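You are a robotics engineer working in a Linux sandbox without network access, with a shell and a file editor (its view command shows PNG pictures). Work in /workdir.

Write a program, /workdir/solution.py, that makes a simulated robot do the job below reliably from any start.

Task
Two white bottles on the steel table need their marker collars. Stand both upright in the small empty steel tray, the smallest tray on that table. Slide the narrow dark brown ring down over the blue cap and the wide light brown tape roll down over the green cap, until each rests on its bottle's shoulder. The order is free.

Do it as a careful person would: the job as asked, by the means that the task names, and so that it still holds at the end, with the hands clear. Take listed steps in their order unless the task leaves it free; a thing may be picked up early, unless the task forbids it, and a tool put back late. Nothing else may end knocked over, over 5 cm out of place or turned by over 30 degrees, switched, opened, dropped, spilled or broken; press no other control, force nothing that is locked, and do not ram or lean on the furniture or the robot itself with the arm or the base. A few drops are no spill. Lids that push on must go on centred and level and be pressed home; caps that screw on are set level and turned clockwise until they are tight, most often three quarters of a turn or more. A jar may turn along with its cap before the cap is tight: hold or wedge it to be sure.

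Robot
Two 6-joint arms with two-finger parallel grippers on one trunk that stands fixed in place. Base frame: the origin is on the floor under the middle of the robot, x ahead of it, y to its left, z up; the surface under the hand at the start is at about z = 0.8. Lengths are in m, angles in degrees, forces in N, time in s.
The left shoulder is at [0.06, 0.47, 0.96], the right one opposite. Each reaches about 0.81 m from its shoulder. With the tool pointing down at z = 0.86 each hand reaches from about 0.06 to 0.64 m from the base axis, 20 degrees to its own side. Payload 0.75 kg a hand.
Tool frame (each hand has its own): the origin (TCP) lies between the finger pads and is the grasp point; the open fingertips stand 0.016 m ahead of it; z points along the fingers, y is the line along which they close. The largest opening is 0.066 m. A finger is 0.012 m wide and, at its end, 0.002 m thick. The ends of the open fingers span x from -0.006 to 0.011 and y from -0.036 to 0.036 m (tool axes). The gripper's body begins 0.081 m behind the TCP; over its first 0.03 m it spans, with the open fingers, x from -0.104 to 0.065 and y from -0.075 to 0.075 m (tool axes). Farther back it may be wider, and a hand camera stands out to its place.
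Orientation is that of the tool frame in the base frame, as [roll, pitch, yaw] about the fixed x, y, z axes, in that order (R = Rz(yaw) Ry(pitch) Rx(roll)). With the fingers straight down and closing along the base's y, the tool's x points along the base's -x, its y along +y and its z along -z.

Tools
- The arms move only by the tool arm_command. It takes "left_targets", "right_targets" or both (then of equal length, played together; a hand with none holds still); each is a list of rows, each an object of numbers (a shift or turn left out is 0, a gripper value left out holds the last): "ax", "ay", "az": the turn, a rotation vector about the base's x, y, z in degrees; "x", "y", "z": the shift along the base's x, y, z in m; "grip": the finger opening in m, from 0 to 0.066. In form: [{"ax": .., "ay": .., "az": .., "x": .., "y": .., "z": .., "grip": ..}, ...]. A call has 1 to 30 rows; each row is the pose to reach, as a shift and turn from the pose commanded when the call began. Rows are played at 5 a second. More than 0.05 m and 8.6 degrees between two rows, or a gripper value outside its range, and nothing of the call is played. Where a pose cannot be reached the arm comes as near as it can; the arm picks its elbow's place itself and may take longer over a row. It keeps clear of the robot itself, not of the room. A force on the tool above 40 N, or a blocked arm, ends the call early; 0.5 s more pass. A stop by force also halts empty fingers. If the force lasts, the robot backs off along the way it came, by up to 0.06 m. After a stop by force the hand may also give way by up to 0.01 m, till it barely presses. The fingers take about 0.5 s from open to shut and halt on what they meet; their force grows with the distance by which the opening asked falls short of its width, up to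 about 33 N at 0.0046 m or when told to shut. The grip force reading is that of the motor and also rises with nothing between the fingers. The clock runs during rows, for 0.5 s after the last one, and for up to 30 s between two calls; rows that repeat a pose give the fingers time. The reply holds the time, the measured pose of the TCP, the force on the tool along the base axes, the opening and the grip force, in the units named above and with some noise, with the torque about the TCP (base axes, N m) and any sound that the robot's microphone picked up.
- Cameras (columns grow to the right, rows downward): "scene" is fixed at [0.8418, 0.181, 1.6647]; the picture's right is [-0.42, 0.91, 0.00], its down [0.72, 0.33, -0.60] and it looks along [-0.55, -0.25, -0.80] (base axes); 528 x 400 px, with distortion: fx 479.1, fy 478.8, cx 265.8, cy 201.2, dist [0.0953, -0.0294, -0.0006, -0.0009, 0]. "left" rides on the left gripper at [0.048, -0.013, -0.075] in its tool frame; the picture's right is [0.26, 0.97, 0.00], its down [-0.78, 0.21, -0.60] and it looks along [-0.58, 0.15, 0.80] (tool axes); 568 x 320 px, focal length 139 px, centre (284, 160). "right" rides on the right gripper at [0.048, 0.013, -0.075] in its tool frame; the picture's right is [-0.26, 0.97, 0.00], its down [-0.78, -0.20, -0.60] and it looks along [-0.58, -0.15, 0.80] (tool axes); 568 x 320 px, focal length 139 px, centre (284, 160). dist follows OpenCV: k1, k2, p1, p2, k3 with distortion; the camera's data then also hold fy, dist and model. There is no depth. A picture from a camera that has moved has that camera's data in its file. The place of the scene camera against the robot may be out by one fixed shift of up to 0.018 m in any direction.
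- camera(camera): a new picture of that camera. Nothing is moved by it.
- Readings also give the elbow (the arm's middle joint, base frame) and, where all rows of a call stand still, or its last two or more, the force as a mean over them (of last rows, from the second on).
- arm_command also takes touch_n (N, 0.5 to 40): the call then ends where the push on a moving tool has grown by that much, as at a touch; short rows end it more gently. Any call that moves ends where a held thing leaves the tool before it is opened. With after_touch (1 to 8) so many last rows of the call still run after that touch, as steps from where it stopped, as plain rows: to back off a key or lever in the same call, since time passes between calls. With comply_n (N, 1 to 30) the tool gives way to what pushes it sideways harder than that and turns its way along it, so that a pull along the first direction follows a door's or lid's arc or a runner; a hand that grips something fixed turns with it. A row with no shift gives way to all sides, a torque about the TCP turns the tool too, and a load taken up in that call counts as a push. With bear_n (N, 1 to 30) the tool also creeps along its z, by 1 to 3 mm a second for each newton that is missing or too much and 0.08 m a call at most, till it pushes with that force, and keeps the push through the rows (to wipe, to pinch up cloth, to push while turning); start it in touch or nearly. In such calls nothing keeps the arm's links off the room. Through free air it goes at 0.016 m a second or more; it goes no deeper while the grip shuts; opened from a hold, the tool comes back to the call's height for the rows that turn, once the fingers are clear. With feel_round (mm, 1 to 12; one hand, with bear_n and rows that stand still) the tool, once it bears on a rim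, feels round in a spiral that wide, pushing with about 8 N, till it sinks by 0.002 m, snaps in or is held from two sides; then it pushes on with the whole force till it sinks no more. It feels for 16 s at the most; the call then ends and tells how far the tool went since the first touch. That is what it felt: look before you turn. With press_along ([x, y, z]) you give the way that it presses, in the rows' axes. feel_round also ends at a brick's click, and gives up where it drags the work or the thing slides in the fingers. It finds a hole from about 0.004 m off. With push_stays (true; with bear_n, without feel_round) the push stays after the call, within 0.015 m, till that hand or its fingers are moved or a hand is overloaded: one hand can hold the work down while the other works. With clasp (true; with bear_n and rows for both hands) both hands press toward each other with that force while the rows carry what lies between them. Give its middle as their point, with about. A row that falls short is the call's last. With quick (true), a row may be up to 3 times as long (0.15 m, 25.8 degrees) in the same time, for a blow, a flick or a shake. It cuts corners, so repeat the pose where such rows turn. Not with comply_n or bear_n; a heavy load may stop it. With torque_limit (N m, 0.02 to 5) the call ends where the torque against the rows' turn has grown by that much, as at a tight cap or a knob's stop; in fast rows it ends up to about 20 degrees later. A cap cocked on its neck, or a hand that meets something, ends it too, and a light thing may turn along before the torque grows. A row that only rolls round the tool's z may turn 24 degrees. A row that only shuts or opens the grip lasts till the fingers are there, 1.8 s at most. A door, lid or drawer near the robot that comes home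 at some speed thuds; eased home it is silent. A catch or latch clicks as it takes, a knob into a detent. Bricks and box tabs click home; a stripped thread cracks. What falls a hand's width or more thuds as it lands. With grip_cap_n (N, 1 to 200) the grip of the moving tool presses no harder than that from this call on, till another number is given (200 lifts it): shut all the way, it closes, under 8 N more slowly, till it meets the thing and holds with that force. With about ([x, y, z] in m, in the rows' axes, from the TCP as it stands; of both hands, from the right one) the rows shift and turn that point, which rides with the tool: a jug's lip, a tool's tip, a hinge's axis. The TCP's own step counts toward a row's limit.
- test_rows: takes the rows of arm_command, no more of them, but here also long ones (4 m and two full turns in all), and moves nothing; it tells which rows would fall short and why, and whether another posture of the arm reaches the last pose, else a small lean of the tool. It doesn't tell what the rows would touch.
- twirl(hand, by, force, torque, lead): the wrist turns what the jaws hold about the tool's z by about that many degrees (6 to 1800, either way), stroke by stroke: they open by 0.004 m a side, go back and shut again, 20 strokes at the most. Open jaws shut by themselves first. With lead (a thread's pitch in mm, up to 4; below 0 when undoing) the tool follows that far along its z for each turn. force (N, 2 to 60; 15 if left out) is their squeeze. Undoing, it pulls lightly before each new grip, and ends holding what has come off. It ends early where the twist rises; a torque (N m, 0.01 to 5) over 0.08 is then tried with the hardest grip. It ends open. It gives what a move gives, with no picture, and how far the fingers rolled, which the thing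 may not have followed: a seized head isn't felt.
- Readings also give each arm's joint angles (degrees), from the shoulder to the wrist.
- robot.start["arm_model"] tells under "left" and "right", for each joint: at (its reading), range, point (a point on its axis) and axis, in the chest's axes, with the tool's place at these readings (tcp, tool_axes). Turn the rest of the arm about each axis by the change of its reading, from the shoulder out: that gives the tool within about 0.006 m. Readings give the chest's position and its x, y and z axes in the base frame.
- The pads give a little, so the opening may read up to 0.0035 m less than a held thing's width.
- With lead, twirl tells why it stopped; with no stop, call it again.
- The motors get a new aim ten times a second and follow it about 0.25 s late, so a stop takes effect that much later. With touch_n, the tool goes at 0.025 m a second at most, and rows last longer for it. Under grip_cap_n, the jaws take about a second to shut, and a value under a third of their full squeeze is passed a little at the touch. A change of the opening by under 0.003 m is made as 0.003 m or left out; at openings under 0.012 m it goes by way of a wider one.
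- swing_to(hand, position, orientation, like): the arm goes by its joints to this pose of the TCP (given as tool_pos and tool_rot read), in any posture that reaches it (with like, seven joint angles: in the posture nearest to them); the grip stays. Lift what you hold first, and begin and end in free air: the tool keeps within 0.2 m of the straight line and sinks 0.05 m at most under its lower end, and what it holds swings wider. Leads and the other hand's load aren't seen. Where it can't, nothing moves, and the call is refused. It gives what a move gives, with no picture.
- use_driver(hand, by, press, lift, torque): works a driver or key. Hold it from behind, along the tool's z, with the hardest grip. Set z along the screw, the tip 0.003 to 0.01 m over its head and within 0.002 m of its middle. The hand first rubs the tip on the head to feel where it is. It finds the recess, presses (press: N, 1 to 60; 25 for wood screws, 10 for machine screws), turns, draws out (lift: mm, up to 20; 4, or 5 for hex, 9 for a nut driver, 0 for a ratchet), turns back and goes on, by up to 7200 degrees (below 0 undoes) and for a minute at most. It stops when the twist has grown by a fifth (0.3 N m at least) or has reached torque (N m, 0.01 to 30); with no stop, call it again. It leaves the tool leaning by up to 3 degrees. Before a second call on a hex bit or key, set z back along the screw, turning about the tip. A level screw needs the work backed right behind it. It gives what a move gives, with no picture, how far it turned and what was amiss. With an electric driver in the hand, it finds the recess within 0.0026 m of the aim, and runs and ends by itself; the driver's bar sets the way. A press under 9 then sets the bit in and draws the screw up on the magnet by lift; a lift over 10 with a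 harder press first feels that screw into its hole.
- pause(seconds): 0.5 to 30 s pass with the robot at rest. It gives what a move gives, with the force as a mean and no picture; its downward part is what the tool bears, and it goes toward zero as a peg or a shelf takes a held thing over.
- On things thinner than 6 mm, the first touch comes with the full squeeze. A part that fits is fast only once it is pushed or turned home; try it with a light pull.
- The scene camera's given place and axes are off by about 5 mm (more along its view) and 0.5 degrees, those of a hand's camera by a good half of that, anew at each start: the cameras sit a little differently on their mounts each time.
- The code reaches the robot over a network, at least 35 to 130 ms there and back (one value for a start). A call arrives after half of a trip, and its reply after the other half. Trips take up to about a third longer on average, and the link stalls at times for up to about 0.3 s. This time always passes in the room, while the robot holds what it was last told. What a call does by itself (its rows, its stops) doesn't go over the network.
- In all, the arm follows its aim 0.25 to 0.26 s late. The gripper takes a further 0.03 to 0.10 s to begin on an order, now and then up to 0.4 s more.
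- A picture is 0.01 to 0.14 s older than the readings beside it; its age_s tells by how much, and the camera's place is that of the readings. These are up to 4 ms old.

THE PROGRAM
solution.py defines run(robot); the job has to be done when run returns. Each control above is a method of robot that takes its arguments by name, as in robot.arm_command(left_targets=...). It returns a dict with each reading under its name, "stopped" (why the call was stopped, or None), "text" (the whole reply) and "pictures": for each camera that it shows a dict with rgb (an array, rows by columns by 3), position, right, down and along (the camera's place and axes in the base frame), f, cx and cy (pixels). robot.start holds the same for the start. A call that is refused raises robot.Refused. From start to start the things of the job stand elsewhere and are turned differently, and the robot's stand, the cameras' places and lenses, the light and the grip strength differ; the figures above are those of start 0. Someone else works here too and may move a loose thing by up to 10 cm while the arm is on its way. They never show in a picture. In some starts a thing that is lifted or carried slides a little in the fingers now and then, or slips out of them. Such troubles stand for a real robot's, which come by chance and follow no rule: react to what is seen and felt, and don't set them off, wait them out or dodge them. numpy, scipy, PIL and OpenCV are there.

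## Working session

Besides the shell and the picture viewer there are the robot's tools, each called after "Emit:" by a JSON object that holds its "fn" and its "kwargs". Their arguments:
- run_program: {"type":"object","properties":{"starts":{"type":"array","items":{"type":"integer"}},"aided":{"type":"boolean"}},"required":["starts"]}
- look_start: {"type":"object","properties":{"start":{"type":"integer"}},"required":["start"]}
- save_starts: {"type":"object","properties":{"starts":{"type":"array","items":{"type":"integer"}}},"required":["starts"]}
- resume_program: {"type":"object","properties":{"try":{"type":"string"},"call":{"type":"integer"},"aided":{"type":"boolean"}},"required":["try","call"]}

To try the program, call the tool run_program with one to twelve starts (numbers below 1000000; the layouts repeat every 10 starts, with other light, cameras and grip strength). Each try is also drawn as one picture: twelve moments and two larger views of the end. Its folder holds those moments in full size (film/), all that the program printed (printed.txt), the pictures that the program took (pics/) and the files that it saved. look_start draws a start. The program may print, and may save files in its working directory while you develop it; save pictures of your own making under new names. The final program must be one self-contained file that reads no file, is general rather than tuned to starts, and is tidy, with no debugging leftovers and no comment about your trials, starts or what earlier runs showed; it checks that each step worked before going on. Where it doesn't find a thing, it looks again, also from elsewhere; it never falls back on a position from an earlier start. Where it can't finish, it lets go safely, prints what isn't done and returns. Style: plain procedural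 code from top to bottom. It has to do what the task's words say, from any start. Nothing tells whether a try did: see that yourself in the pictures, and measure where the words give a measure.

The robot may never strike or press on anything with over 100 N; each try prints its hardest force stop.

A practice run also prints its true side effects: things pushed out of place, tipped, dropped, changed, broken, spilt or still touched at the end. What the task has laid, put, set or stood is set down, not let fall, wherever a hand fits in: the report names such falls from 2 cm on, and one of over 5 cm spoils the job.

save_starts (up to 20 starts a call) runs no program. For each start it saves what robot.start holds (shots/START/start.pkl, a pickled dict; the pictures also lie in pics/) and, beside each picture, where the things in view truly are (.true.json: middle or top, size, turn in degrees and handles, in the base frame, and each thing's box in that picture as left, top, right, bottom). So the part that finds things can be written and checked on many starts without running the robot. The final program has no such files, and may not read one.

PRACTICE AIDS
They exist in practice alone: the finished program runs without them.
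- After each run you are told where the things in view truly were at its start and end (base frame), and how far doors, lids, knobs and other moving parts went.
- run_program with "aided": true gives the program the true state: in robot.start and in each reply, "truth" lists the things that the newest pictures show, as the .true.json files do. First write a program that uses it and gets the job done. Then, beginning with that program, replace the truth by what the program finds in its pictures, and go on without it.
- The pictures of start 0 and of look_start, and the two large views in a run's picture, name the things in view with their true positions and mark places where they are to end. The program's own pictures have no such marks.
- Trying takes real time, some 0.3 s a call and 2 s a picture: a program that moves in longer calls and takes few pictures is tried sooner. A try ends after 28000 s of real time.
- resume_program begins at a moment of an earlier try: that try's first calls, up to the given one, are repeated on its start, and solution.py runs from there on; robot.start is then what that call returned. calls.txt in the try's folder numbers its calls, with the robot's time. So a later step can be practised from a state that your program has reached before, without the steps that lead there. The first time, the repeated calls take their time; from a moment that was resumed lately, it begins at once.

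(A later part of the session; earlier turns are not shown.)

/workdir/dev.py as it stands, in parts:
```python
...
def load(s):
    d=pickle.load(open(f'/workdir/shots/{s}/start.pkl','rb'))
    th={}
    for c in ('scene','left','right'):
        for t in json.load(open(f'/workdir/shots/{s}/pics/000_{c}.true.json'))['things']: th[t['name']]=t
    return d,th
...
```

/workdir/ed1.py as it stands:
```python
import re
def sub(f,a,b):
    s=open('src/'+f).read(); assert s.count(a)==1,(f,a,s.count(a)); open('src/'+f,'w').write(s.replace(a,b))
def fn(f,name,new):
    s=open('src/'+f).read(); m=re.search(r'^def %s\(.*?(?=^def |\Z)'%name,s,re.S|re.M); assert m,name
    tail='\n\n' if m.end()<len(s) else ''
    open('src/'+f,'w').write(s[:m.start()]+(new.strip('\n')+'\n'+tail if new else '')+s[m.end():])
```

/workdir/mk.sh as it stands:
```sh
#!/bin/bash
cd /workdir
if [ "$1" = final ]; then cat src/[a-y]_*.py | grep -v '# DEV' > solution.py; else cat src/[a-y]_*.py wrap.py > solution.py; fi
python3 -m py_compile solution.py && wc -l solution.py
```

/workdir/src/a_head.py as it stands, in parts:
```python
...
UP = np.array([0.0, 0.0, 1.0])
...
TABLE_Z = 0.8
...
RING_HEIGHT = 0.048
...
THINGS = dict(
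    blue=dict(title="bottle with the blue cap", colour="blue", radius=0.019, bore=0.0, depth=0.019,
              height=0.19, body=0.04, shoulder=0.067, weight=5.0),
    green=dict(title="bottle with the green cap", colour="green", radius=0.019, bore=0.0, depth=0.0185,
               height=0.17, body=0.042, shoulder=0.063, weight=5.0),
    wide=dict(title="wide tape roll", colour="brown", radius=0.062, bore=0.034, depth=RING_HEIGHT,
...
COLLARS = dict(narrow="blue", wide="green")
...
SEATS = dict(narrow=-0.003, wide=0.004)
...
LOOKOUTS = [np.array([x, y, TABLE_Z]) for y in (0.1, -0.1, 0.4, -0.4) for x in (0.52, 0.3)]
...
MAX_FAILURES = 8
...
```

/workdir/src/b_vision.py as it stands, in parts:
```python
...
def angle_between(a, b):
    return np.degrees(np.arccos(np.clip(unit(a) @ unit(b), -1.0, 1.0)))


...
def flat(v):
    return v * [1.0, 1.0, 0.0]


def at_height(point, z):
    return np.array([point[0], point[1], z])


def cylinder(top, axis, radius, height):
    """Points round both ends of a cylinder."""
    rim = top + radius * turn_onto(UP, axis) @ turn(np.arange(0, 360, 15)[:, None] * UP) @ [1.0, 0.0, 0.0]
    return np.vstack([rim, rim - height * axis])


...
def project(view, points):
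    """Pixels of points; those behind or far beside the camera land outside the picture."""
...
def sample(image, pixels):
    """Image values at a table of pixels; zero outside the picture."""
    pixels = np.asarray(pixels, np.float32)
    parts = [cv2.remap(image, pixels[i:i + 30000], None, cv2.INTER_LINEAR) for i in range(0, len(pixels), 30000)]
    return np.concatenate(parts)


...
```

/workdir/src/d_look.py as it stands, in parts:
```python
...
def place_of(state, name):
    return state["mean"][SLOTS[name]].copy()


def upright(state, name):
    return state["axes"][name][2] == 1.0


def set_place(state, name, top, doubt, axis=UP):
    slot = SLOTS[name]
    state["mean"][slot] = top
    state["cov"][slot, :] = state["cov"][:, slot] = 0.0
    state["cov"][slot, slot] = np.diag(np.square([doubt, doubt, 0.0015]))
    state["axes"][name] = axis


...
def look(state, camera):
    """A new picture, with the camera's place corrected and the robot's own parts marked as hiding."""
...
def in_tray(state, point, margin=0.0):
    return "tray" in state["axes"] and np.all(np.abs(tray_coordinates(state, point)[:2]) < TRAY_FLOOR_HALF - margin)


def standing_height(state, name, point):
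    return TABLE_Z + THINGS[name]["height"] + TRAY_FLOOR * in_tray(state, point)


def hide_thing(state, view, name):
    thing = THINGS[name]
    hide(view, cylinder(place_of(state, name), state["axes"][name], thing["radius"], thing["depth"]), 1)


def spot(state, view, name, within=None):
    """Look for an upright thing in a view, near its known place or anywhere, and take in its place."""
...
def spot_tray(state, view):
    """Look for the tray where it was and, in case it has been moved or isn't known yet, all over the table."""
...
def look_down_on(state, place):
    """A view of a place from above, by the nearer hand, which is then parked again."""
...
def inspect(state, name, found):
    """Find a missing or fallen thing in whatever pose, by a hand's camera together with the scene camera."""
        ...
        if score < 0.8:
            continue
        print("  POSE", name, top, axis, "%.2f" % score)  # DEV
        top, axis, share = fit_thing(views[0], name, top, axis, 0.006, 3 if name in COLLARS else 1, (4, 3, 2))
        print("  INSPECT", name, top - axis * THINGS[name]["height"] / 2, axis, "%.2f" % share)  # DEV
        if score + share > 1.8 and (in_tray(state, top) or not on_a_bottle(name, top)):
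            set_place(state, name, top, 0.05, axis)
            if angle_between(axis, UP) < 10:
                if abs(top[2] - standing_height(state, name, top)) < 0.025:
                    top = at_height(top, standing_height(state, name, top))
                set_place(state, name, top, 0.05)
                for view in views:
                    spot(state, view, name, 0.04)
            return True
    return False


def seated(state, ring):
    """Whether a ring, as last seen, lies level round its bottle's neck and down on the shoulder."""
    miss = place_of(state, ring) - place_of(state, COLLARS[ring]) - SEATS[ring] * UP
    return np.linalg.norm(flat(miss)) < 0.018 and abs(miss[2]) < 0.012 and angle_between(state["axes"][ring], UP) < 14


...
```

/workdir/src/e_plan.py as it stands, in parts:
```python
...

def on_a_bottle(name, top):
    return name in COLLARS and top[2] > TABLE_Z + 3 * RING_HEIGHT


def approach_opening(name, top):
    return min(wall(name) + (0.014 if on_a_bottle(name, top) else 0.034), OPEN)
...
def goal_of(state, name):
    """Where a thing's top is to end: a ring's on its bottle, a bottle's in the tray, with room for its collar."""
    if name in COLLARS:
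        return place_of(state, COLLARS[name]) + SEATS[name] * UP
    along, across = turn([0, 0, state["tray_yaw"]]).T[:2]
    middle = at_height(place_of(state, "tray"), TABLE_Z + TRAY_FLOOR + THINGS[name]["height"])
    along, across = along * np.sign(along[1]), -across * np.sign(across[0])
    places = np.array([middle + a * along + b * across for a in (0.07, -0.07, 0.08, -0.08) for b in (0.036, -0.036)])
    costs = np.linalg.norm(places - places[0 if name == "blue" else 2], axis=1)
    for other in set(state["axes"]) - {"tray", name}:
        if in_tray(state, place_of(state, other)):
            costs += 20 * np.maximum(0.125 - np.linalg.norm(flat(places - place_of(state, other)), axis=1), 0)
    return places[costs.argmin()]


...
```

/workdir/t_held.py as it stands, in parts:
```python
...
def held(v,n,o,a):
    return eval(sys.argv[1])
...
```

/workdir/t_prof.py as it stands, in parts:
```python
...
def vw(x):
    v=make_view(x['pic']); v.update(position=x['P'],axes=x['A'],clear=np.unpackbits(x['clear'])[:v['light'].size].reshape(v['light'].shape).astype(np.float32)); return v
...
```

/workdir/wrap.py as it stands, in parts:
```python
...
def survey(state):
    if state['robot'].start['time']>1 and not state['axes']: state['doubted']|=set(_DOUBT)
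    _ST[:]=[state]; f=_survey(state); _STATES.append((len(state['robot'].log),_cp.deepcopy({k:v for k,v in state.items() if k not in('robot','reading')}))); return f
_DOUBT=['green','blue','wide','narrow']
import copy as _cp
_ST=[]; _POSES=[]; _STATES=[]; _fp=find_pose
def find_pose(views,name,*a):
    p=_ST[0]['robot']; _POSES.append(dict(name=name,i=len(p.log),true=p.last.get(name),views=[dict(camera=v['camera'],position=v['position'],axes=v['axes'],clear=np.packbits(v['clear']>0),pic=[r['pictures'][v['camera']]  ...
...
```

```bash
cd /workdir && for r in $(ls runs | tail -3); do echo == $r; grep -E 'INSPECT|POSE|spot|PLAN|ROUND|TROUBLE|done|Both' runs/$r/out.txt | head -24 | sed 's/  */ /g; s/\b0\././g' | tr '\n' ';'; echo; done
```

```text
== 020_start66
 POSE blue [.516 .015 .992] [. . 1.] 3.82; INSPECT blue [.518 .016 .896] [.003 .003 1. ] .70; spot right blue [.532 .029 .982] .90 .84 3; spot scene blue [.5 .001 .994] .98 .89 0; POSE green [ .426 -.01 .962] [-.053 -.606 .793] 1.32; INSPECT green [.432 .04 .897] [-.05 -.608 .792] .39; POSE green [ .524 -.201 .923] [-.075 .863 .5 ] 3.00; INSPECT green [ .528 -.277 .882] [-.076 .863 .499] .83; POSE wide [ .487 -.116 .97 ] [. . 1.] 3.08; INSPECT wide [ .48 -.122 .956] [ .012 -.031 .999] .94; spot right wide [ .48 -.122 .98 ] .89 .94 2; spot scene wide [ .492 -.102 .98 ] .76 .78 1; POSE narrow [.501 .017 .99 ] [. . 1.] 2.07; INSPECT narrow [.5 .014 .967] [-.039 .058 .998] .74; spot right narrow [.499 .014 .992] .60 .74 4; spot scene narrow [.506 .045 .991] .63 .10 0;ROUND ['blue', 'green', 'narrow', 'tray', 'wide'] ['green', 'blue'];PLAN green right 0 30 14.1 None;TROUBLE green it is no longer where it was; spot scene narrow [.502 .011 .991] .50 .76 2; spot scene wide [ .481 -.121 .979] .93 .95 1; POSE blue [.513 .016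 .992] [. . 1.] 3.80; INSPECT blue [.515 .016 .896] [.003 .002 1. ] .67; spot right blue [.536 .037 .978] .86 .82 2;
== 021_start63
 POSE blue [.523 .114 .992] [. . 1.] 3.86; INSPECT blue [.514 .119 .905] [-.005 .003 1. ] .80; spot left blue [.508 .123 1.004] .98 .83 1; spot scene blue [.491 .142 .994] .98 .75 0; POSE green [.49 .014 .976] [-.084 -.1 .991] 2.91; INSPECT green [.496 .021 .891] [-.085 -.1 .991] .87; spot right green [.488 .012 .978] .98 .84 1; spot scene green [ .477 -.017 .974] .83 .32 0; POSE wide [ .473 -.005 .984] [-.183 -.183 .966] 2.76; INSPECT wide [.483 .005 .953] [-.143 -.165 .976] .98; POSE narrow [.503 .13 .99 ] [. . 1.] 3.17; INSPECT narrow [.505 .13 .965] [-.008 -.01 1. ] .64; spot left narrow [.506 .129 .988] .80 .63 1; spot scene narrow [.5 .13 .989] .90 .93 0;ROUND ['blue', 'green', 'narrow', 'tray', 'wide'] ['green', 'blue'];TROUBLE green no hand can take it; spot scene blue [.502 .13 .994] .98 .75 0; spot scene narrow [.502 .129 .989] .71 .82 1; POSE green [.493 .018 .972] [. . 1.] 2.92; INSPECT green [.492 .016 .887] [-. -.002 1. ] .74; spot right green [.489 .013 .974] .98 .75 1; spot scene green [ .478 -.018 .974] .83 .36 0; POSE wide [ .493 -. .964] [-.183 -.183 .966] 3.07; INSPECT wide [ .489 -.003 .947] [-.152 -.144 .978] .95;
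== 022_start72
 POSE blue [ .577 -.099 .992] [. . 1.] 4.01; INSPECT blue [ .579 -.101 .896] [.002 . 1. ] .76; spot right blue [ .594 -.092 .979] .98 .88 3; spot scene blue [ .559 -.104 .994] .98 .86 0; POSE green [ .588 -.226 .97 ] [ .498 -.044 .866] 3.77; INSPECT green [ .547 -.222 .896] [ .498 -.044 .866] .61; POSE wide [ .578 -.226 .97 ] [. . 1.] 3.50; INSPECT wide [ .571 -.229 .953] [ . -.028 1. ] .99; spot right wide [ .571 -.23 .977] .98 .99 2; spot scene wide [ .573 -.234 .977] .98 .97 1; POSE narrow [ .575 -.102 .99 ] [. . 1.] 3.11; INSPECT narrow [ .576 -.103 .968] [ .001 -.055 .998] .68; spot right narrow [ .576 -.104 .993] .66 .68 3; spot scene narrow [ .575 -.101 .992] .85 .78 2;ROUND ['blue', 'green', 'narrow', 'tray', 'wide'] ['green', 'blue'];TROUBLE green no hand can take it; spot scene wide [ .575 -.233 .977] .98 .98 1; spot scene blue [ .579 -.099 .994] .98 .84 0; spot scene narrow [ .576 -.102 .993] .86 .69 2; POSE green [ .589 -.228 .97 ] [ .498 -.044 .866] 3.79; INSPECT green [ .548 -.224 .896] [ .498 -.043 .866] .58;ROUND ['blue', 'green', 'narrow', 'tray', 'wide'] ['green', 'blue'];TROUBLE green no hand can take it; spot scene wide [ .575 -.233 .977] .98 .98 1;
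```

```bash
cd /workdir && cat > e.py <<'E'
from ed1 import *
fn('d_look.py','survey','''
def propped_up(state, ring):
    """Whether a ring, as last seen, rests on its bottle, which then stands, though its cap may be hidden."""
    top = place_of(state, ring)
    return on_a_bottle(ring, top) and np.linalg.norm(flat(top - place_of(state, COLLARS[ring]))) < 0.05


def survey(state):
    """With the hands parked, find all things and strike out what no longer holds; the names of those found."""
    view, found, done = look(state, "scene"), set(), state["done"]
    unclear = state["doubted"] | {bottle for ring, bottle in COLLARS.items() if propped_up(state, ring)}
    for name in sorted(THINGS, key=lambda name: np.linalg.norm(place_of(state, name) - view["position"])):
        known = name in state["axes"]
        if name in unclear or known and not upright(state, name):
            continue
        if spot(state, view, name, 0.03 if known else None):
            found.add(name)
    if spot_tray(state, view) or any(spot_tray(state, look_down_on(state, place)) for place in LOOKOUTS[::2]):
        found.add("tray")
    for name in ("wide", "narrow", "blue", "green"):
        if name not in found and state["failures"][name] < MAX_FAILURES:
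            if inspect(state, name, found):
                found.add(name)
            else:
                state["failures"][name] += 3
        if name in found & set(COLLARS) and propped_up(state, name):
            found.add(COLLARS[name])
    state["doubted"] -= found
    for ring, bottle in COLLARS.items():
        if not (bottle in found and upright(state, bottle) and in_tray(state, place_of(state, bottle), 0.03)):
            done.discard(bottle)
        if bottle in done and ring in found and seated(state, ring):
            state["axes"][ring] = UP
            done.add(ring)
        else:
            done.discard(ring)
    return found
''')
E
python3 e.py; python3 - <<'E'
s=open('/workdir/wrap.py').read()
s=s.replace("""not state['axes']: state['doubted']|=set(_DOUBT)
""","""not state['axes']:
        state['doubted']|=set(_DOUBT); look(state,'scene')
        for n in ('blue','green'):
            c=state['robot'].last[n]
            if abs(c[2]-.804-THINGS[n]['height']/2)<.002: set_place(state,n,c[:3]+[0,0,THINGS[n]['height']/2],.003); state['done'].add(n)
""")
open('/workdir/wrap.py','w').write(s)
E
./mk.sh
```

```text
1299 solution.py
```

Emit:
{"fn": "resume_program", "kwargs": {"try": "019_start66", "call": 116, "aided": true}}

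```text
start 66: the program ran to its end; ended at 242 s after 51 calls; force stops 0; side effects: none; picture: runs/023_start66/film.png
truly, at the start (base frame, m): saline bottle middle [0.307, 0.205, 0.895], turned 38.0 degrees; steel tray top [0.532, -0.065, 0.804], turned 80.0 degrees; nearly spent tape roll middle [0.262, 0.041, 0.824], turned 47.0 degrees; peptone bottle middle [0.474, -0.326, 0.885], turned 166.0 degrees; spare tape roll middle [0.275, -0.29, 0.824], turned 142.0 degrees; steel freezing tray middle [0.532, -0.065, 0.821], turned 80.0 degrees
truly, at the end (base frame, m): saline bottle middle [0.509, 0.0, 0.899], turned 83.0 degrees; nearly spent tape roll middle [0.509, 0.001, 0.967], turned 82.0 degrees; peptone bottle middle [0.483, -0.128, 0.889], turned -175.0 degrees; spare tape roll middle [0.485, -0.129, 0.954], turned 123.0 degrees; third carton front flap middle [0.521, -0.59, 0.802], turned to 0.0 degrees (shut 90.0, open 0.0)
truly, parts that move: third carton front flap turns from 90 (shut) to 0 (open) degrees: 0 at the start, 0 to 0 on the way, 0 at the end; third carton left flap turns from 90 (shut) to 0 (open) degrees: -0 at the start, -0 to -0 on the way, -0 at the end
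```

Emit:
{"fn": "resume_program", "kwargs": {"try": "018_start63", "call": 129, "aided": true}}

```text
start 63: the program ran to its end; ended at 210 s after 19 calls; force stops 0; side effects: none; picture: runs/024_start63/film.png
truly, at the start (base frame, m): saline bottle middle [0.314, 0.367, 0.895], turned 6.0 degrees; steel tray top [0.528, 0.05, 0.804], turned 79.0 degrees; nearly spent tape roll middle [0.275, 0.165, 0.824], turned -49.0 degrees; peptone bottle middle [0.465, -0.266, 0.885], turned -12.0 degrees; spare tape roll middle [0.262, -0.059, 0.824], turned 9.0 degrees; steel freezing tray middle [0.528, 0.05, 0.821], turned 79.0 degrees
truly, at the end (base frame, m): saline bottle middle [0.502, 0.133, 0.899], turned 36.0 degrees; steel tray top [0.528, 0.05, 0.804], turned 79.0 degrees; nearly spent tape roll middle [0.503, 0.134, 0.967], turned 0.0 degrees; peptone bottle middle [0.494, 0.011, 0.889], turned 24.0 degrees; spare tape roll middle [0.488, 0.003, 0.954], turned -39.0 degrees; steel cup middle [0.607, 0.462, 0.851], turned 5.0 degrees
```

Emit:
{"fn": "resume_program", "kwargs": {"try": "019_start72", "call": 118, "aided": true}}

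```text
start 72: the program ran to its end; ended at 376 s after 121 calls; force stops 0; side effects: none; picture: runs/025_start72/film.png
truly, at the start (base frame, m): saline bottle middle [0.526, 0.084, 0.895], turned -88.0 degrees; steel tray top [0.611, -0.17, 0.804], turned -91.0 degrees; nearly spent tape roll middle [0.302, -0.12, 0.824], turned -158.0 degrees; peptone bottle middle [0.492, -0.535, 0.885], turned 68.0 degrees; spare tape roll middle [0.317, -0.446, 0.824], turned -74.0 degrees; third carton front flap middle [0.572, -0.641, 0.802], turned to 0.0 degrees (shut 90.0, open 0.0)
truly, at the end (base frame, m): saline bottle middle [0.589, -0.093, 0.899], turned -153.0 degrees; steel tray top [0.611, -0.17, 0.804], turned -91.0 degrees; nearly spent tape roll middle [0.583, -0.091, 0.967], turned 144.0 degrees; peptone bottle middle [0.572, -0.232, 0.889], turned 103.0 degrees; spare tape roll middle [0.572, -0.232, 0.954], turned -79.0 degrees
truly, parts that move: third carton front flap turns from 90 (shut) to 0 (open) degrees: 0 at the start, 0 to 0 on the way, 0 at the end; third carton left flap turns from 90 (shut) to 0 (open) degrees: -0 at the start, -0 to -0 on the way, -0 at the end
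TROUBLE narrow it is no longer where it was
TROUBLE narrow it is no longer where it was
TROUBLE narrow it is no longer where it was
TROUBLE narrow the fingers could not be lined up with it
```

```bash
cd /workdir && for r in $(ls runs | tail -3); do echo == $r; grep -E 'INSPECT|POSE|spot|PLAN|ROUND|TROUBLE|done|Both' runs/$r/out.txt | head -24 | sed 's/  */ /g; s/\b0\././g' | tr '\n' ';'; echo; done
```

```text
== 023_start66
 POSE wide [ .488 -.122 .97 ] [. . 1.] 3.01; INSPECT wide [ .484 -.126 .952] [ .01 -.024 1. ] .94; spot right wide [ .484 -.127 .977] .93 .94 1; spot scene wide [ .476 -.131 .976] .78 .86 1; POSE narrow [ .515 -.02 .963] [-.707 .707 . ] 1.16; INSPECT narrow [ .537 -.042 .962] [-.716 .699 .005] .34; POSE narrow [ .506 -.01 .97 ] [. . 1.] 2.38; INSPECT narrow [ .504 -.008 .949] [.083 .025 .996] .47; spot left narrow [.496 . .983] .62 .44 4; spot scene narrow [ .499 -.015 .973] .64 .80 1;ROUND ['blue', 'green', 'narrow', 'tray', 'wide'] ['narrow'];PLAN narrow left -1 45 21.3 None; spot left narrow [.507 .01 .988] .44 .76 4; spot left narrow [.498 .006 .975] .53 .79 2; spot left narrow [.499 .006 .977] .52 .72 2; spot left narrow [.5 .009 .976] .45 .50 6; spot left blue [.501 .001 .979] .98 .92 1; spot left narrow [.506 .003 .979] .50 .53 3; spot scene narrow [.506 .013 .988] .51 .74 2; spot scene wide [ .485 -.11 .976] .93 .93 1;ROUND ['blue', 'green', 'narrow', 'tray', 'wide'] [];Both bottles stand in the tray with their collars on.;
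== 024_start63
 POSE wide [ .477 -.001 .984] [-.224 -.129 .966] 2.77; INSPECT wide [.484 .006 .956] [-.148 -.163 .976] .96; POSE narrow [.51 .119 .99 ] [. . 1.] 2.73; INSPECT narrow [.511 .122 .974] [-.018 .01 1. ] .58; spot left narrow [.509 .122 .999] .84 .60 2; spot scene narrow [.495 .146 .998] .92 .95 0;ROUND ['blue', 'green', 'narrow', 'tray', 'wide'] [];Both bottles stand in the tray with their collars on.;
== 025_start72
 POSE wide [ .572 -.233 .97 ] [. . 1.] 3.46; INSPECT wide [ .571 -.233 .948] [ .003 -.02 1. ] .99; spot right wide [ .571 -.233 .973] .97 .99 1; spot scene wide [ .553 -.239 .972] .98 .92 2; POSE narrow [ .586 -.096 .97 ] [. . 1.] 3.00; INSPECT narrow [ .579 -.101 .952] [ .064 -.039 .997] .66; spot right narrow [ .573 -.107 .983] .70 .69 3; spot scene narrow [ .558 -.099 .976] .88 .76 2;ROUND ['blue', 'green', 'narrow', 'tray', 'wide'] ['narrow'];PLAN narrow right -1 45 14.6 None; spot right narrow [ .571 -.104 .98 ] .72 .67 4; spot right narrow [ .572 -.099 .977] .81 .84 5; spot right narrow [ .569 -.091 .978] .57 .62 2; spot right narrow [ .568 -.092 .977] .41 .59 4; spot right narrow [ .556 -.095 .977] .37 .27 4;TROUBLE narrow it is no longer where it was; spot scene wide [ .572 -.229 .971] .98 .96 1; POSE narrow [ .576 -.086 .97 ] [. . 1.] 2.96; INSPECT narrow [ .572 -.087 .949] [-.036 .019 .999] .65; spot right narrow [ .566 -.089 .977] .65 .66 3; spot scene narrow [ .559 -.085 .973] .87 .68 1;ROUND ['blue', 'green', 'narrow', 'tray', 'wide'] ['narrow'];PLAN narrow right -1 45 17.2 None; spot right narrow [ .562 -.09 .973] .69 .69 5;
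```

```bash
cd /workdir && cat > e.py <<'E'
from ed1 import *
sub('d_look.py','''                if abs(top[2] - standing_height(state, name, top)) < 0.025:
                    top = at_height(top, standing_height(state, name, top))
                set_place(state, name, top, 0.05)
''','''                height = seat_of(state, name)[2] if propped_up(state, name) else standing_height(state, name, top)
                set_place(state, name, at_height(top, height) if abs(top[2] - height) < 0.028 else top, 0.05)
''')
fn('d_look.py','propped_up','')
fn('d_look.py','seated','')
sub('d_look.py','''def hide_thing(''','''def seat_of(state, ring):
    return place_of(state, COLLARS[ring]) + SEATS[ring] * UP


def propped_up(state, name):
    """Whether a thing, as last seen, is a ring up on its bottle, which then stands, though its cap may be hidden."""
    top = place_of(state, name)
    return on_a_bottle(name, top) and np.linalg.norm(flat(top - seat_of(state, name))) < 0.05


def seated(state, ring):
    """Whether a ring, as last seen, lies level round its bottle's neck and down on the shoulder."""
    miss = place_of(state, ring) - seat_of(state, ring)
    return np.linalg.norm(flat(miss)) < 0.025 and miss[2] < 0.012 and angle_between(state["axes"][ring], UP) < 14


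def hide_thing(''')
sub('d_look.py','if bottle in done and ring in found and seated(state, ring):','if bottle in done and ring in found and propped_up(state, ring) and seated(state, ring):')
sub('e_plan.py','return place_of(state, COLLARS[name]) + SEATS[name] * UP','return seat_of(state, name)')
fn('e_plan.py','on_a_bottle','')
sub('d_look.py','''def seat_of(''','''def on_a_bottle(name, top):
    return name in COLLARS and top[2] > TABLE_Z + 3 * RING_HEIGHT


def seat_of(''')
E
python3 e.py; ./mk.sh
```

```text
1302 solution.py
```

Emit:
{"fn": "resume_program", "kwargs": {"try": "019_start66", "call": 116, "aided": true}}

```text
start 66: the program ran to its end; ended at 206 s after 26 calls; force stops 0; side effects: none; picture: runs/026_start66/film.png
truly, at the start (base frame, m): saline bottle middle [0.307, 0.205, 0.895], turned 38.0 degrees; steel tray top [0.532, -0.065, 0.804], turned 80.0 degrees; nearly spent tape roll middle [0.262, 0.041, 0.824], turned 47.0 degrees; peptone bottle middle [0.474, -0.326, 0.885], turned 166.0 degrees; spare tape roll middle [0.275, -0.29, 0.824], turned 142.0 degrees; steel freezing tray middle [0.532, -0.065, 0.821], turned 80.0 degrees
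truly, at the end (base frame, m): saline bottle middle [0.509, 0.001, 0.899], turned 83.0 degrees; nearly spent tape roll middle [0.508, 0.005, 0.967], turned 85.0 degrees; peptone bottle middle [0.483, -0.128, 0.889], turned -175.0 degrees; spare tape roll middle [0.485, -0.129, 0.954], turned 123.0 degrees; third carton front flap middle [0.521, -0.59, 0.802], turned to 0.0 degrees (shut 90.0, open 0.0)
truly, parts that move: third carton front flap turns from 90 (shut) to 0 (open) degrees: 0 at the start, 0 to 0 on the way, 0 at the end; third carton left flap turns from 90 (shut) to 0 (open) degrees: -0 at the start, -0 to -0 on the way, -0 at the end
TROUBLE narrow no hand can take it
```

Emit:
{"fn": "resume_program", "kwargs": {"try": "019_start72", "call": 118, "aided": true}}

```text
start 72: the program ran to its end; ended at 184 s after 16 calls; force stops 0; side effects: none; picture: runs/027_start72/film.png
truly, at the start (base frame, m): saline bottle middle [0.526, 0.084, 0.895], turned -88.0 degrees; steel tray top [0.611, -0.17, 0.804], turned -91.0 degrees; nearly spent tape roll middle [0.302, -0.12, 0.824], turned -158.0 degrees; peptone bottle middle [0.492, -0.535, 0.885], turned 68.0 degrees; spare tape roll middle [0.317, -0.446, 0.824], turned -74.0 degrees; third carton front flap middle [0.572, -0.641, 0.802], turned to 0.0 degrees (shut 90.0, open 0.0)
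truly, at the end (base frame, m): saline bottle middle [0.577, -0.098, 0.899], turned -136.0 degrees; steel tray top [0.611, -0.17, 0.804], turned -91.0 degrees; nearly spent tape roll middle [0.576, -0.1, 0.967], turned 149.0 degrees; peptone bottle middle [0.572, -0.232, 0.889], turned 103.0 degrees; spare tape roll middle [0.572, -0.232, 0.954], turned -79.0 degrees
truly, parts that move: third carton front flap turns from 90 (shut) to 0 (open) degrees: 0 at the start, 0 to 0 on the way, 0 at the end; third carton left flap turns from 90 (shut) to 0 (open) degrees: -0 at the start, -0 to -0 on the way, -0 at the end
```

```bash
cd /workdir && for r in $(ls runs | tail -2); do echo == $r; grep -E 'INSPECT|POSE|spot|PLAN|ROUND|TROUBLE|done|Both' runs/$r/out.txt | head -24 | sed 's/  */ /g; s/\b0\././g' | tr '\n' ';'; echo; done
```

```text
== 026_start66
 POSE wide [ .488 -.125 .97 ] [. . 1.] 3.04; INSPECT wide [ .484 -.126 .953] [ .012 -.026 1. ] .91; spot right wide [ .484 -.127 .977] .92 .91 2; spot scene wide [ .477 -.128 .978] .78 .86 1; POSE narrow [ .524 -.014 .963] [-.866 .5 . ] 1.08; INSPECT narrow [ .547 -.032 .962] [-.837 .539 -.099] .20; POSE narrow [.511 .014 .954] [.25 .933 .259] 2.02; INSPECT narrow [ .505 -.009 .947] [.251 .934 .254] .35;ROUND ['blue', 'green', 'narrow', 'tray', 'wide'] ['narrow'];TROUBLE narrow no hand can take it; spot scene wide [ .481 -.126 .978] .79 .85 1; POSE narrow [.504 .01 .99 ] [. . 1.] 2.42; INSPECT narrow [.503 .009 .967] [-.014 .073 .997] .61; spot right narrow [.502 .011 .991] .71 .62 4; spot scene narrow [.513 .049 .991] .64 .08 0;ROUND ['blue', 'green', 'narrow', 'tray', 'wide'] [];Both bottles stand in the tray with their collars on.;
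== 027_start72
 POSE wide [ .572 -.233 .97 ] [. . 1.] 3.47; INSPECT wide [ .571 -.232 .949] [ .004 -.021 1. ] .99; spot right wide [ .571 -.233 .973] .92 .98 1; spot scene wide [ .557 -.24 .978] .98 .97 2; POSE narrow [ .569 -.108 .99 ] [. . 1.] 3.06; INSPECT narrow [ .574 -.106 .965] [ .007 -.054 .999] .66; spot right narrow [ .575 -.107 .988] .64 .69 3; spot scene narrow [ .566 -.104 .991] .88 .75 2;ROUND ['blue', 'green', 'narrow', 'tray', 'wide'] [];Both bottles stand in the tray with their collars on.;
```

```bash
cd /workdir && export OMP_NUM_THREADS=1 OPENBLAS_NUM_THREADS=1 && cat > t_cap.py <<'E'
from t_prof import *
R=[]
for f in sorted(glob.glob('runs/01[367]*/held.pkl')):
    X=pickle.load(open(f,'rb'))
    for n in COLLARS:
        Y=[x for x in X if x['name']==n]
        if len(Y)<3 or not .945<Y[-1]['centre'][2]<.975: continue
        out=[]
        for x,h in ((Y[-2],.025),(Y[-1],0)):
            v=vw(x); top,axis,_=x['r']; pts=np.vstack([cylinder(top-(h+SEATS[n])*axis,axis,r,0.0) for r in (.008,.016,.024)])
            out.append(sample(v[COLLARS[n]],project(v,pts[None])).mean())
        R.append((n,round(angle_between(axis,-UP)),round(float(out[0]),2),round(float(out[1]),2),f[5:-9]+':%d'%x['i']))
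for n in COLLARS: print(n,[r[1:] for r in sorted(R,key=lambda r:r[3]) if r[0]==n][:9],np.median([r[3] for r in R if r[0]==n]))
E
python3 t_cap.py
```

```text
Traceback (most recent call last):
  File "/workdir/t_cap.py", line 1, in <module>
    from t_prof import *
  File "/workdir/t_prof.py", line 24, in <module>
    _te=thing_edges; _bf=bottle_flanks
                         ^^^^^^^^^^^^^
NameError: name 'bottle_flanks' is not defined
```

```bash
cd /workdir && export OMP_NUM_THREADS=1 OPENBLAS_NUM_THREADS=1 && sed -i '24,$d' t_prof.py && python3 t_cap.py
```

```text
narrow [(44, 0.0, 0.0, '013_start22:111'), (40, 0.0, 0.0, '016_start42:111'), (43, 0.0, 0.0, '017_start46:90'), (29, 0.35, 0.02, '016_start28:116'), (23, 0.32, 0.03, '013_start24:94'), (29, 0.37, 0.04, '017_start27:90'), (41, 0.0, 0.05, '016_start26:90'), (29, 0.49, 0.06, '017_start45:110'), (21, 0.54, 0.07, '017_start47:90')] 0.16
wide [(45, 0.0, 0.25, '017_start44:103'), (21, 0.43, 0.25, '017_start51:108'), (40, 0.0, 0.26, '016_start43:97'), (28, 0.07, 0.29, '016_start39:80'), (31, 0.12, 0.32, '013_start19:66'), (33, 0.0, 0.34, '016_start41:141'), (22, 0.47, 0.35, '016_start42:87'), (11, 0.67, 0.36, '016_start28:90'), (33, 0.0, 0.37, '017_start21:88')] 0.45
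```

```bash
cd /workdir && cat > e.py <<'E'
from ed1 import *
fn('d_look.py','seated','''
def seated(state, ring):
    """Whether a ring, as last seen, lies level round its bottle's neck and down on the shoulder."""
    miss, tilt = place_of(state, ring) - seat_of(state, ring), angle_between(state["axes"][ring], UP)
    return propped_up(state, ring) and np.linalg.norm(flat(miss)) < 0.025 and miss[2] < 0.012 and tilt < 14
''')
sub('d_look.py','and propped_up(state, ring) and seated(state, ring):','and seated(state, ring):')
E
python3 e.py; sed -i "s/^_SAB=.*/_SAB=[(['green','blue'],0.1,0.9),(['wide'],0.2,0.9)]/" wrap.py; ./mk.sh
```

```text
1302 solution.py
```

Emit:
{"fn": "run_program", "kwargs": {"starts": [77,78,79,80,81,82,83,84], "aided": true}}

```text
start 77: the program ran to its end; ended at 209 s after 161 calls; force stops 0; side effects: none; picture: runs/028_start77/film.png
truly, at the start (base frame, m): saline bottle middle [0.457, 0.167, 0.895], turned 147.0 degrees; steel tray top [0.5, -0.126, 0.804], turned -90.0 degrees; nearly spent tape roll middle [0.271, -0.058, 0.824], turned 62.0 degrees; peptone bottle middle [0.458, -0.486, 0.885], turned -10.0 degrees; spare tape roll middle [0.268, -0.225, 0.824], turned 113.0 degrees; steel freezing tray middle [0.5, -0.126, 0.821], turned -90.0 degrees; steel cup middle [0.607, 0.215, 0.851], turned 5.0 degrees
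truly, at the end (base frame, m): saline bottle middle [0.476, -0.051, 0.899], turned 141.0 degrees; steel tray top [0.5, -0.126, 0.804], turned -90.0 degrees; nearly spent tape roll middle [0.476, -0.053, 0.967], turned 96.0 degrees; peptone bottle middle [0.468, -0.195, 0.889], turned 26.0 degrees; spare tape roll middle [0.468, -0.195, 0.954], turned 122.0 degrees
truly, parts that move: third carton front flap turns from 90 (shut) to 0 (open) degrees: 0 at the start, 0 to 0 on the way, 0 at the end; third carton left flap turns from 90 (shut) to 0 (open) degrees: -0 at the start, -0 to -0 on the way, -0 at the end; third carton lid turns from 90 (shut) to 0 (open) degrees: -0 at the start, -0 to -0 on the way, -0 at the end
TROUBLE green it slipped out of the fingers
TROUBLE wide it slipped out of the fingers
#99 r t=131 n=12 [0.3194, -0.2376, 0.9228] F6 w 0.0 stopped in row 5 (right hand): the held thing left the too
TROUBLE wide it slipped out of the fingers

start 78: the program ran to its end; ended at 173 s after 146 calls; force stops 0; side effects: none; picture: runs/028_start78/film.png
truly, at the start (base frame, m): saline bottle middle [0.381, 0.052, 0.895], turned 102.0 degrees; steel tray top [0.506, -0.175, 0.804], turned -93.0 degrees; nearly spent tape roll middle [0.263, -0.079, 0.824], turned 102.0 degrees; peptone bottle middle [0.373, -0.474, 0.885], turned 147.0 degrees; spare tape roll middle [0.3, -0.27, 0.824], turned -90.0 degrees; steel freezing tray middle [0.506, -0.175, 0.821], turned -93.0 degrees; steel cup middle [0.607, 0.211, 0.851], turned 5.0 degrees
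truly, at the end (base frame, m): saline bottle middle [0.478, -0.102, 0.899], turned 71.0 degrees; steel tray top [0.506, -0.175, 0.804], turned -93.0 degrees; nearly spent tape roll middle [0.478, -0.103, 0.967], turned 124.0 degrees; peptone bottle middle [0.466, -0.244, 0.889], turned 173.0 degrees; spare tape roll middle [0.467, -0.243, 0.954], turned -91.0 degrees
truly, parts that move: third carton front flap turns from 90 (shut) to 0 (open) degrees: 0 at the start, 0 to 0 on the way, 0 at the end; third carton left flap turns from 90 (shut) to 0 (open) degrees: -0 at the start, -0 to -0 on the way, -0 at the end
TROUBLE green it slipped out of the fingers
TROUBLE wide it slipped out of the fingers

start 79: the program ran to its end; ended at 202 s after 153 calls; force stops 0; side effects: none; picture: runs/028_start79/film.png
truly, at the start (base frame, m): saline bottle middle [0.358, 0.407, 0.895], turned 65.0 degrees; steel tray top [0.506, 0.059, 0.804], turned 87.0 degrees; nearly spent tape roll middle [0.251, 0.236, 0.824], turned 22.0 degrees; peptone bottle middle [0.535, -0.238, 0.885], turned -64.0 degrees; spare tape roll middle [0.278, -0.027, 0.824], turned 58.0 degrees; steel freezing tray middle [0.506, 0.059, 0.821], turned 87.0 degrees
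truly, at the end (base frame, m): saline bottle middle [0.471, 0.133, 0.899], turned 138.0 degrees; steel tray top [0.506, 0.058, 0.804], turned 87.0 degrees; nearly spent tape roll middle [0.47, 0.137, 0.967], turned 59.0 degrees; peptone bottle middle [0.461, -0.011, 0.889], turned -31.0 degrees; spare tape roll middle [0.461, -0.013, 0.954], turned 18.0 degrees
truly, parts that move: third carton left flap turns from 90 (shut) to 0 (open) degrees: -0 at the start, -0 to -0 on the way, -0 at the end; second carton right flap turns from 90 (shut) to 0 (open) degrees: -0 at the start, -0 to -0 on the way, -0 at the end; second carton front flap turns from 90 (shut) to 0 (open) degrees: 0 at the start, 0 to 0 on the way, 0 at the end
TROUBLE blue it slipped out of the fingers
TROUBLE wide it slipped out of the fingers

start 80: the program ran to its end; ended at 196 s after 146 calls; force stops 0; side effects: none; picture: runs/028_start80/film.png
truly, at the start (base frame, m): saline bottle middle [0.438, 0.214, 0.895], turned -86.0 degrees; steel tray top [0.5, -0.003, 0.804], turned -90.0 degrees; nearly spent tape roll middle [0.312, 0.203, 0.824], turned -70.0 degrees; peptone bottle middle [0.565, -0.229, 0.885], turned -85.0 degrees; spare tape roll middle [0.281, -0.219, 0.824], turned 37.0 degrees; steel freezing tray middle [0.5, -0.003, 0.821], turned -90.0 degrees
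truly, at the end (base frame, m): saline bottle middle [0.467, 0.065, 0.899], turned -95.0 degrees; steel tray top [0.5, -0.003, 0.804], turned -90.0 degrees; nearly spent tape roll middle [0.465, 0.067, 0.967], turned -41.0 degrees; peptone bottle middle [0.471, -0.075, 0.889], turned -71.0 degrees; spare tape roll middle [0.47, -0.074, 0.954], turned -44.0 degrees
truly, parts that move: third carton left flap turns from 90 (shut) to 0 (open) degrees: -0 at the start, -0 to -0 on the way, -0 at the end
TROUBLE blue it slipped out of the fingers
TROUBLE wide it slipped out of the fingers

start 81: the program ran to its end; ended at 192 s after 140 calls; force stops 0; side effects: none; picture: runs/028_start81/film.png
truly, at the start (base frame, m): saline bottle middle [0.414, 0.379, 0.895], turned -87.0 degrees; steel tray top [0.536, 0.136, 0.804], turned 100.0 degrees; nearly spent tape roll middle [0.253, 0.389, 0.824], turned 84.0 degrees; peptone bottle middle [0.39, -0.173, 0.885], turned -79.0 degrees; spare tape roll middle [0.269, 0.083, 0.824], turned 100.0 degrees; steel freezing tray middle [0.536, 0.136, 0.821], turned 100.0 degrees; steel cup middle [0.607, 0.484, 0.851], turned 5.0 degrees
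truly, at the end (base frame, m): saline bottle middle [0.49, 0.197, 0.899], turned -105.0 degrees; steel tray top [0.536, 0.136, 0.804], turned 100.0 degrees; nearly spent tape roll middle [0.491, 0.198, 0.967], turned 118.0 degrees; peptone bottle middle [0.514, 0.062, 0.889], turned -46.0 degrees; spare tape roll middle [0.512, 0.064, 0.954], turned 76.0 degrees
truly, parts that move: third carton left flap turns from 90 (shut) to 0 (open) degrees: -0 at the start, -0 to -0 on the way, -0 at the end
TROUBLE green it slipped out of the fingers
TROUBLE wide it slipped out of the fingers

start 82: the program ran to its end; ended at 232 s after 174 calls; force stops 0; side effects: stock tape tipped; picture: runs/028_start82/film.png
truly, at the start (base frame, m): saline bottle middle [0.526, 0.084, 0.895], turned -88.0 degrees; steel tray top [0.611, -0.17, 0.804], turned -91.0 degrees; nearly spent tape roll middle [0.302, -0.12, 0.824], turned -158.0 degrees; peptone bottle middle [0.492, -0.535, 0.885], turned 68.0 degrees; spare tape roll middle [0.317, -0.446, 0.824], turned -74.0 degrees
truly, at the end (base frame, m): saline bottle middle [0.577, -0.102, 0.899], turned -131.0 degrees; steel tray top [0.612, -0.169, 0.804], turned -91.0 degrees; nearly spent tape roll middle [0.576, -0.104, 0.967], turned 145.0 degrees; peptone bottle middle [0.581, -0.238, 0.889], turned 177.0 degrees; spare tape roll middle [0.582, -0.239, 0.954], turned -125.0 degrees
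truly, parts that move: third carton front flap turns from 90 (shut) to 0 (open) degrees: 0 at the start, 0 to 0 on the way, 0 at the end; third carton lid turns from 90 (shut) to 0 (open) degrees: -0 at the start, -0 to 0.1 on the way, 0.1 at the end; third carton left flap turns from 90 (shut) to 0 (open) degrees: -0 at the start, -0 to -0 on the way, -0 at the end
TROUBLE green it slipped out of the fingers
TROUBLE wide it slipped out of the fingers

start 83: the program ran to its end; ended at 250 s after 176 calls; force stops 0; side effects: none; picture: runs/028_start83/film.png
truly, at the start (base frame, m): saline bottle middle [0.314, 0.367, 0.895], turned 6.0 degrees; steel tray top [0.528, 0.05, 0.804], turned 79.0 degrees; nearly spent tape roll middle [0.275, 0.165, 0.824], turned -49.0 degrees; peptone bottle middle [0.465, -0.266, 0.885], turned -12.0 degrees; spare tape roll middle [0.262, -0.059, 0.824], turned 9.0 degrees; steel freezing tray middle [0.528, 0.05, 0.821], turned 79.0 degrees
truly, at the end (base frame, m): saline bottle middle [0.512, 0.137, 0.899], turned 37.0 degrees; steel tray top [0.528, 0.05, 0.804], turned 79.0 degrees; nearly spent tape roll middle [0.512, 0.139, 0.967], turned -3.0 degrees; peptone bottle middle [0.482, 0.0, 0.889], turned 29.0 degrees; spare tape roll middle [0.479, -0.005, 0.954], turned -177.0 degrees; steel cup middle [0.607, 0.462, 0.851], turned 5.0 degrees
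truly, parts that move: third carton left flap turns from 90 (shut) to 0 (open) degrees: -0 at the start, -0 to -0 on the way, -0 at the end; third carton front flap turns from 90 (shut) to 0 (open) degrees: 0 at the start, 0 to 0 on the way, 0 at the end; third carton lid turns from 90 (shut) to 0 (open) degrees: -0 at the start, -0 to -0 on the way, -0 at the end
TROUBLE green it slipped out of the fingers
TROUBLE wide it slipped out of the fingers
TROUBLE wide it could not be lined up with the cap

start 84: the program ran to its end; ended at 233 s after 175 calls; force stops 0; side effects: none; picture: runs/028_start84/film.png
truly, at the start (base frame, m): saline bottle middle [0.371, 0.382, 0.895], turned -111.0 degrees; steel tray top [0.527, 0.072, 0.804], turned 97.0 degrees; nearly spent tape roll middle [0.255, 0.164, 0.824], turned -10.0 degrees; peptone bottle middle [0.476, -0.256, 0.885], turned -148.0 degrees; spare tape roll middle [0.271, -0.064, 0.824], turned -80.0 degrees; steel freezing tray middle [0.527, 0.072, 0.821], turned 97.0 degrees
truly, at the end (base frame, m): saline bottle middle [0.476, 0.134, 0.899], turned -132.0 degrees; nearly spent tape roll middle [0.477, 0.135, 0.967], turned 37.0 degrees; peptone bottle middle [0.513, 0.004, 0.889], turned -112.0 degrees; spare tape roll middle [0.508, 0.0, 0.954], turned -72.0 degrees; steel cup middle [0.607, 0.432, 0.851], turned 5.0 degrees
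truly, parts that move: third carton left flap turns from 90 (shut) to 0 (open) degrees: -0 at the start, -0 to -0 on the way, -0 at the end; third carton front flap turns from 90 (shut) to 0 (open) degrees: 0 at the start, 0 to 0 on the way, 0 at the end
TROUBLE blue it slipped out of the fingers
TROUBLE wide it slipped out of the fingers
TROUBLE wide it could not be lined up with the cap
```

```bash
cd /workdir && sed -i "s/^_SAB=.*/_SAB=[]/" wrap.py && cat mk.sh && ./mk.sh final && wc -l solution.py && awk 'length>120' solution.py | wc -l && grep -n -i "DEV\|truth\|open(\|save\|trial\|start [0-9]" solution.py | head -20
```

```text
#!/bin/bash
cd /workdir
if [ "$1" = final ]; then cat src/[a-y]_*.py | grep -v '# DEV' > solution.py; else cat src/[a-y]_*.py wrap.py > solution.py; fi
python3 -m py_compile solution.py && wc -l solution.py
1234 solution.py
1234 solution.py
0
```

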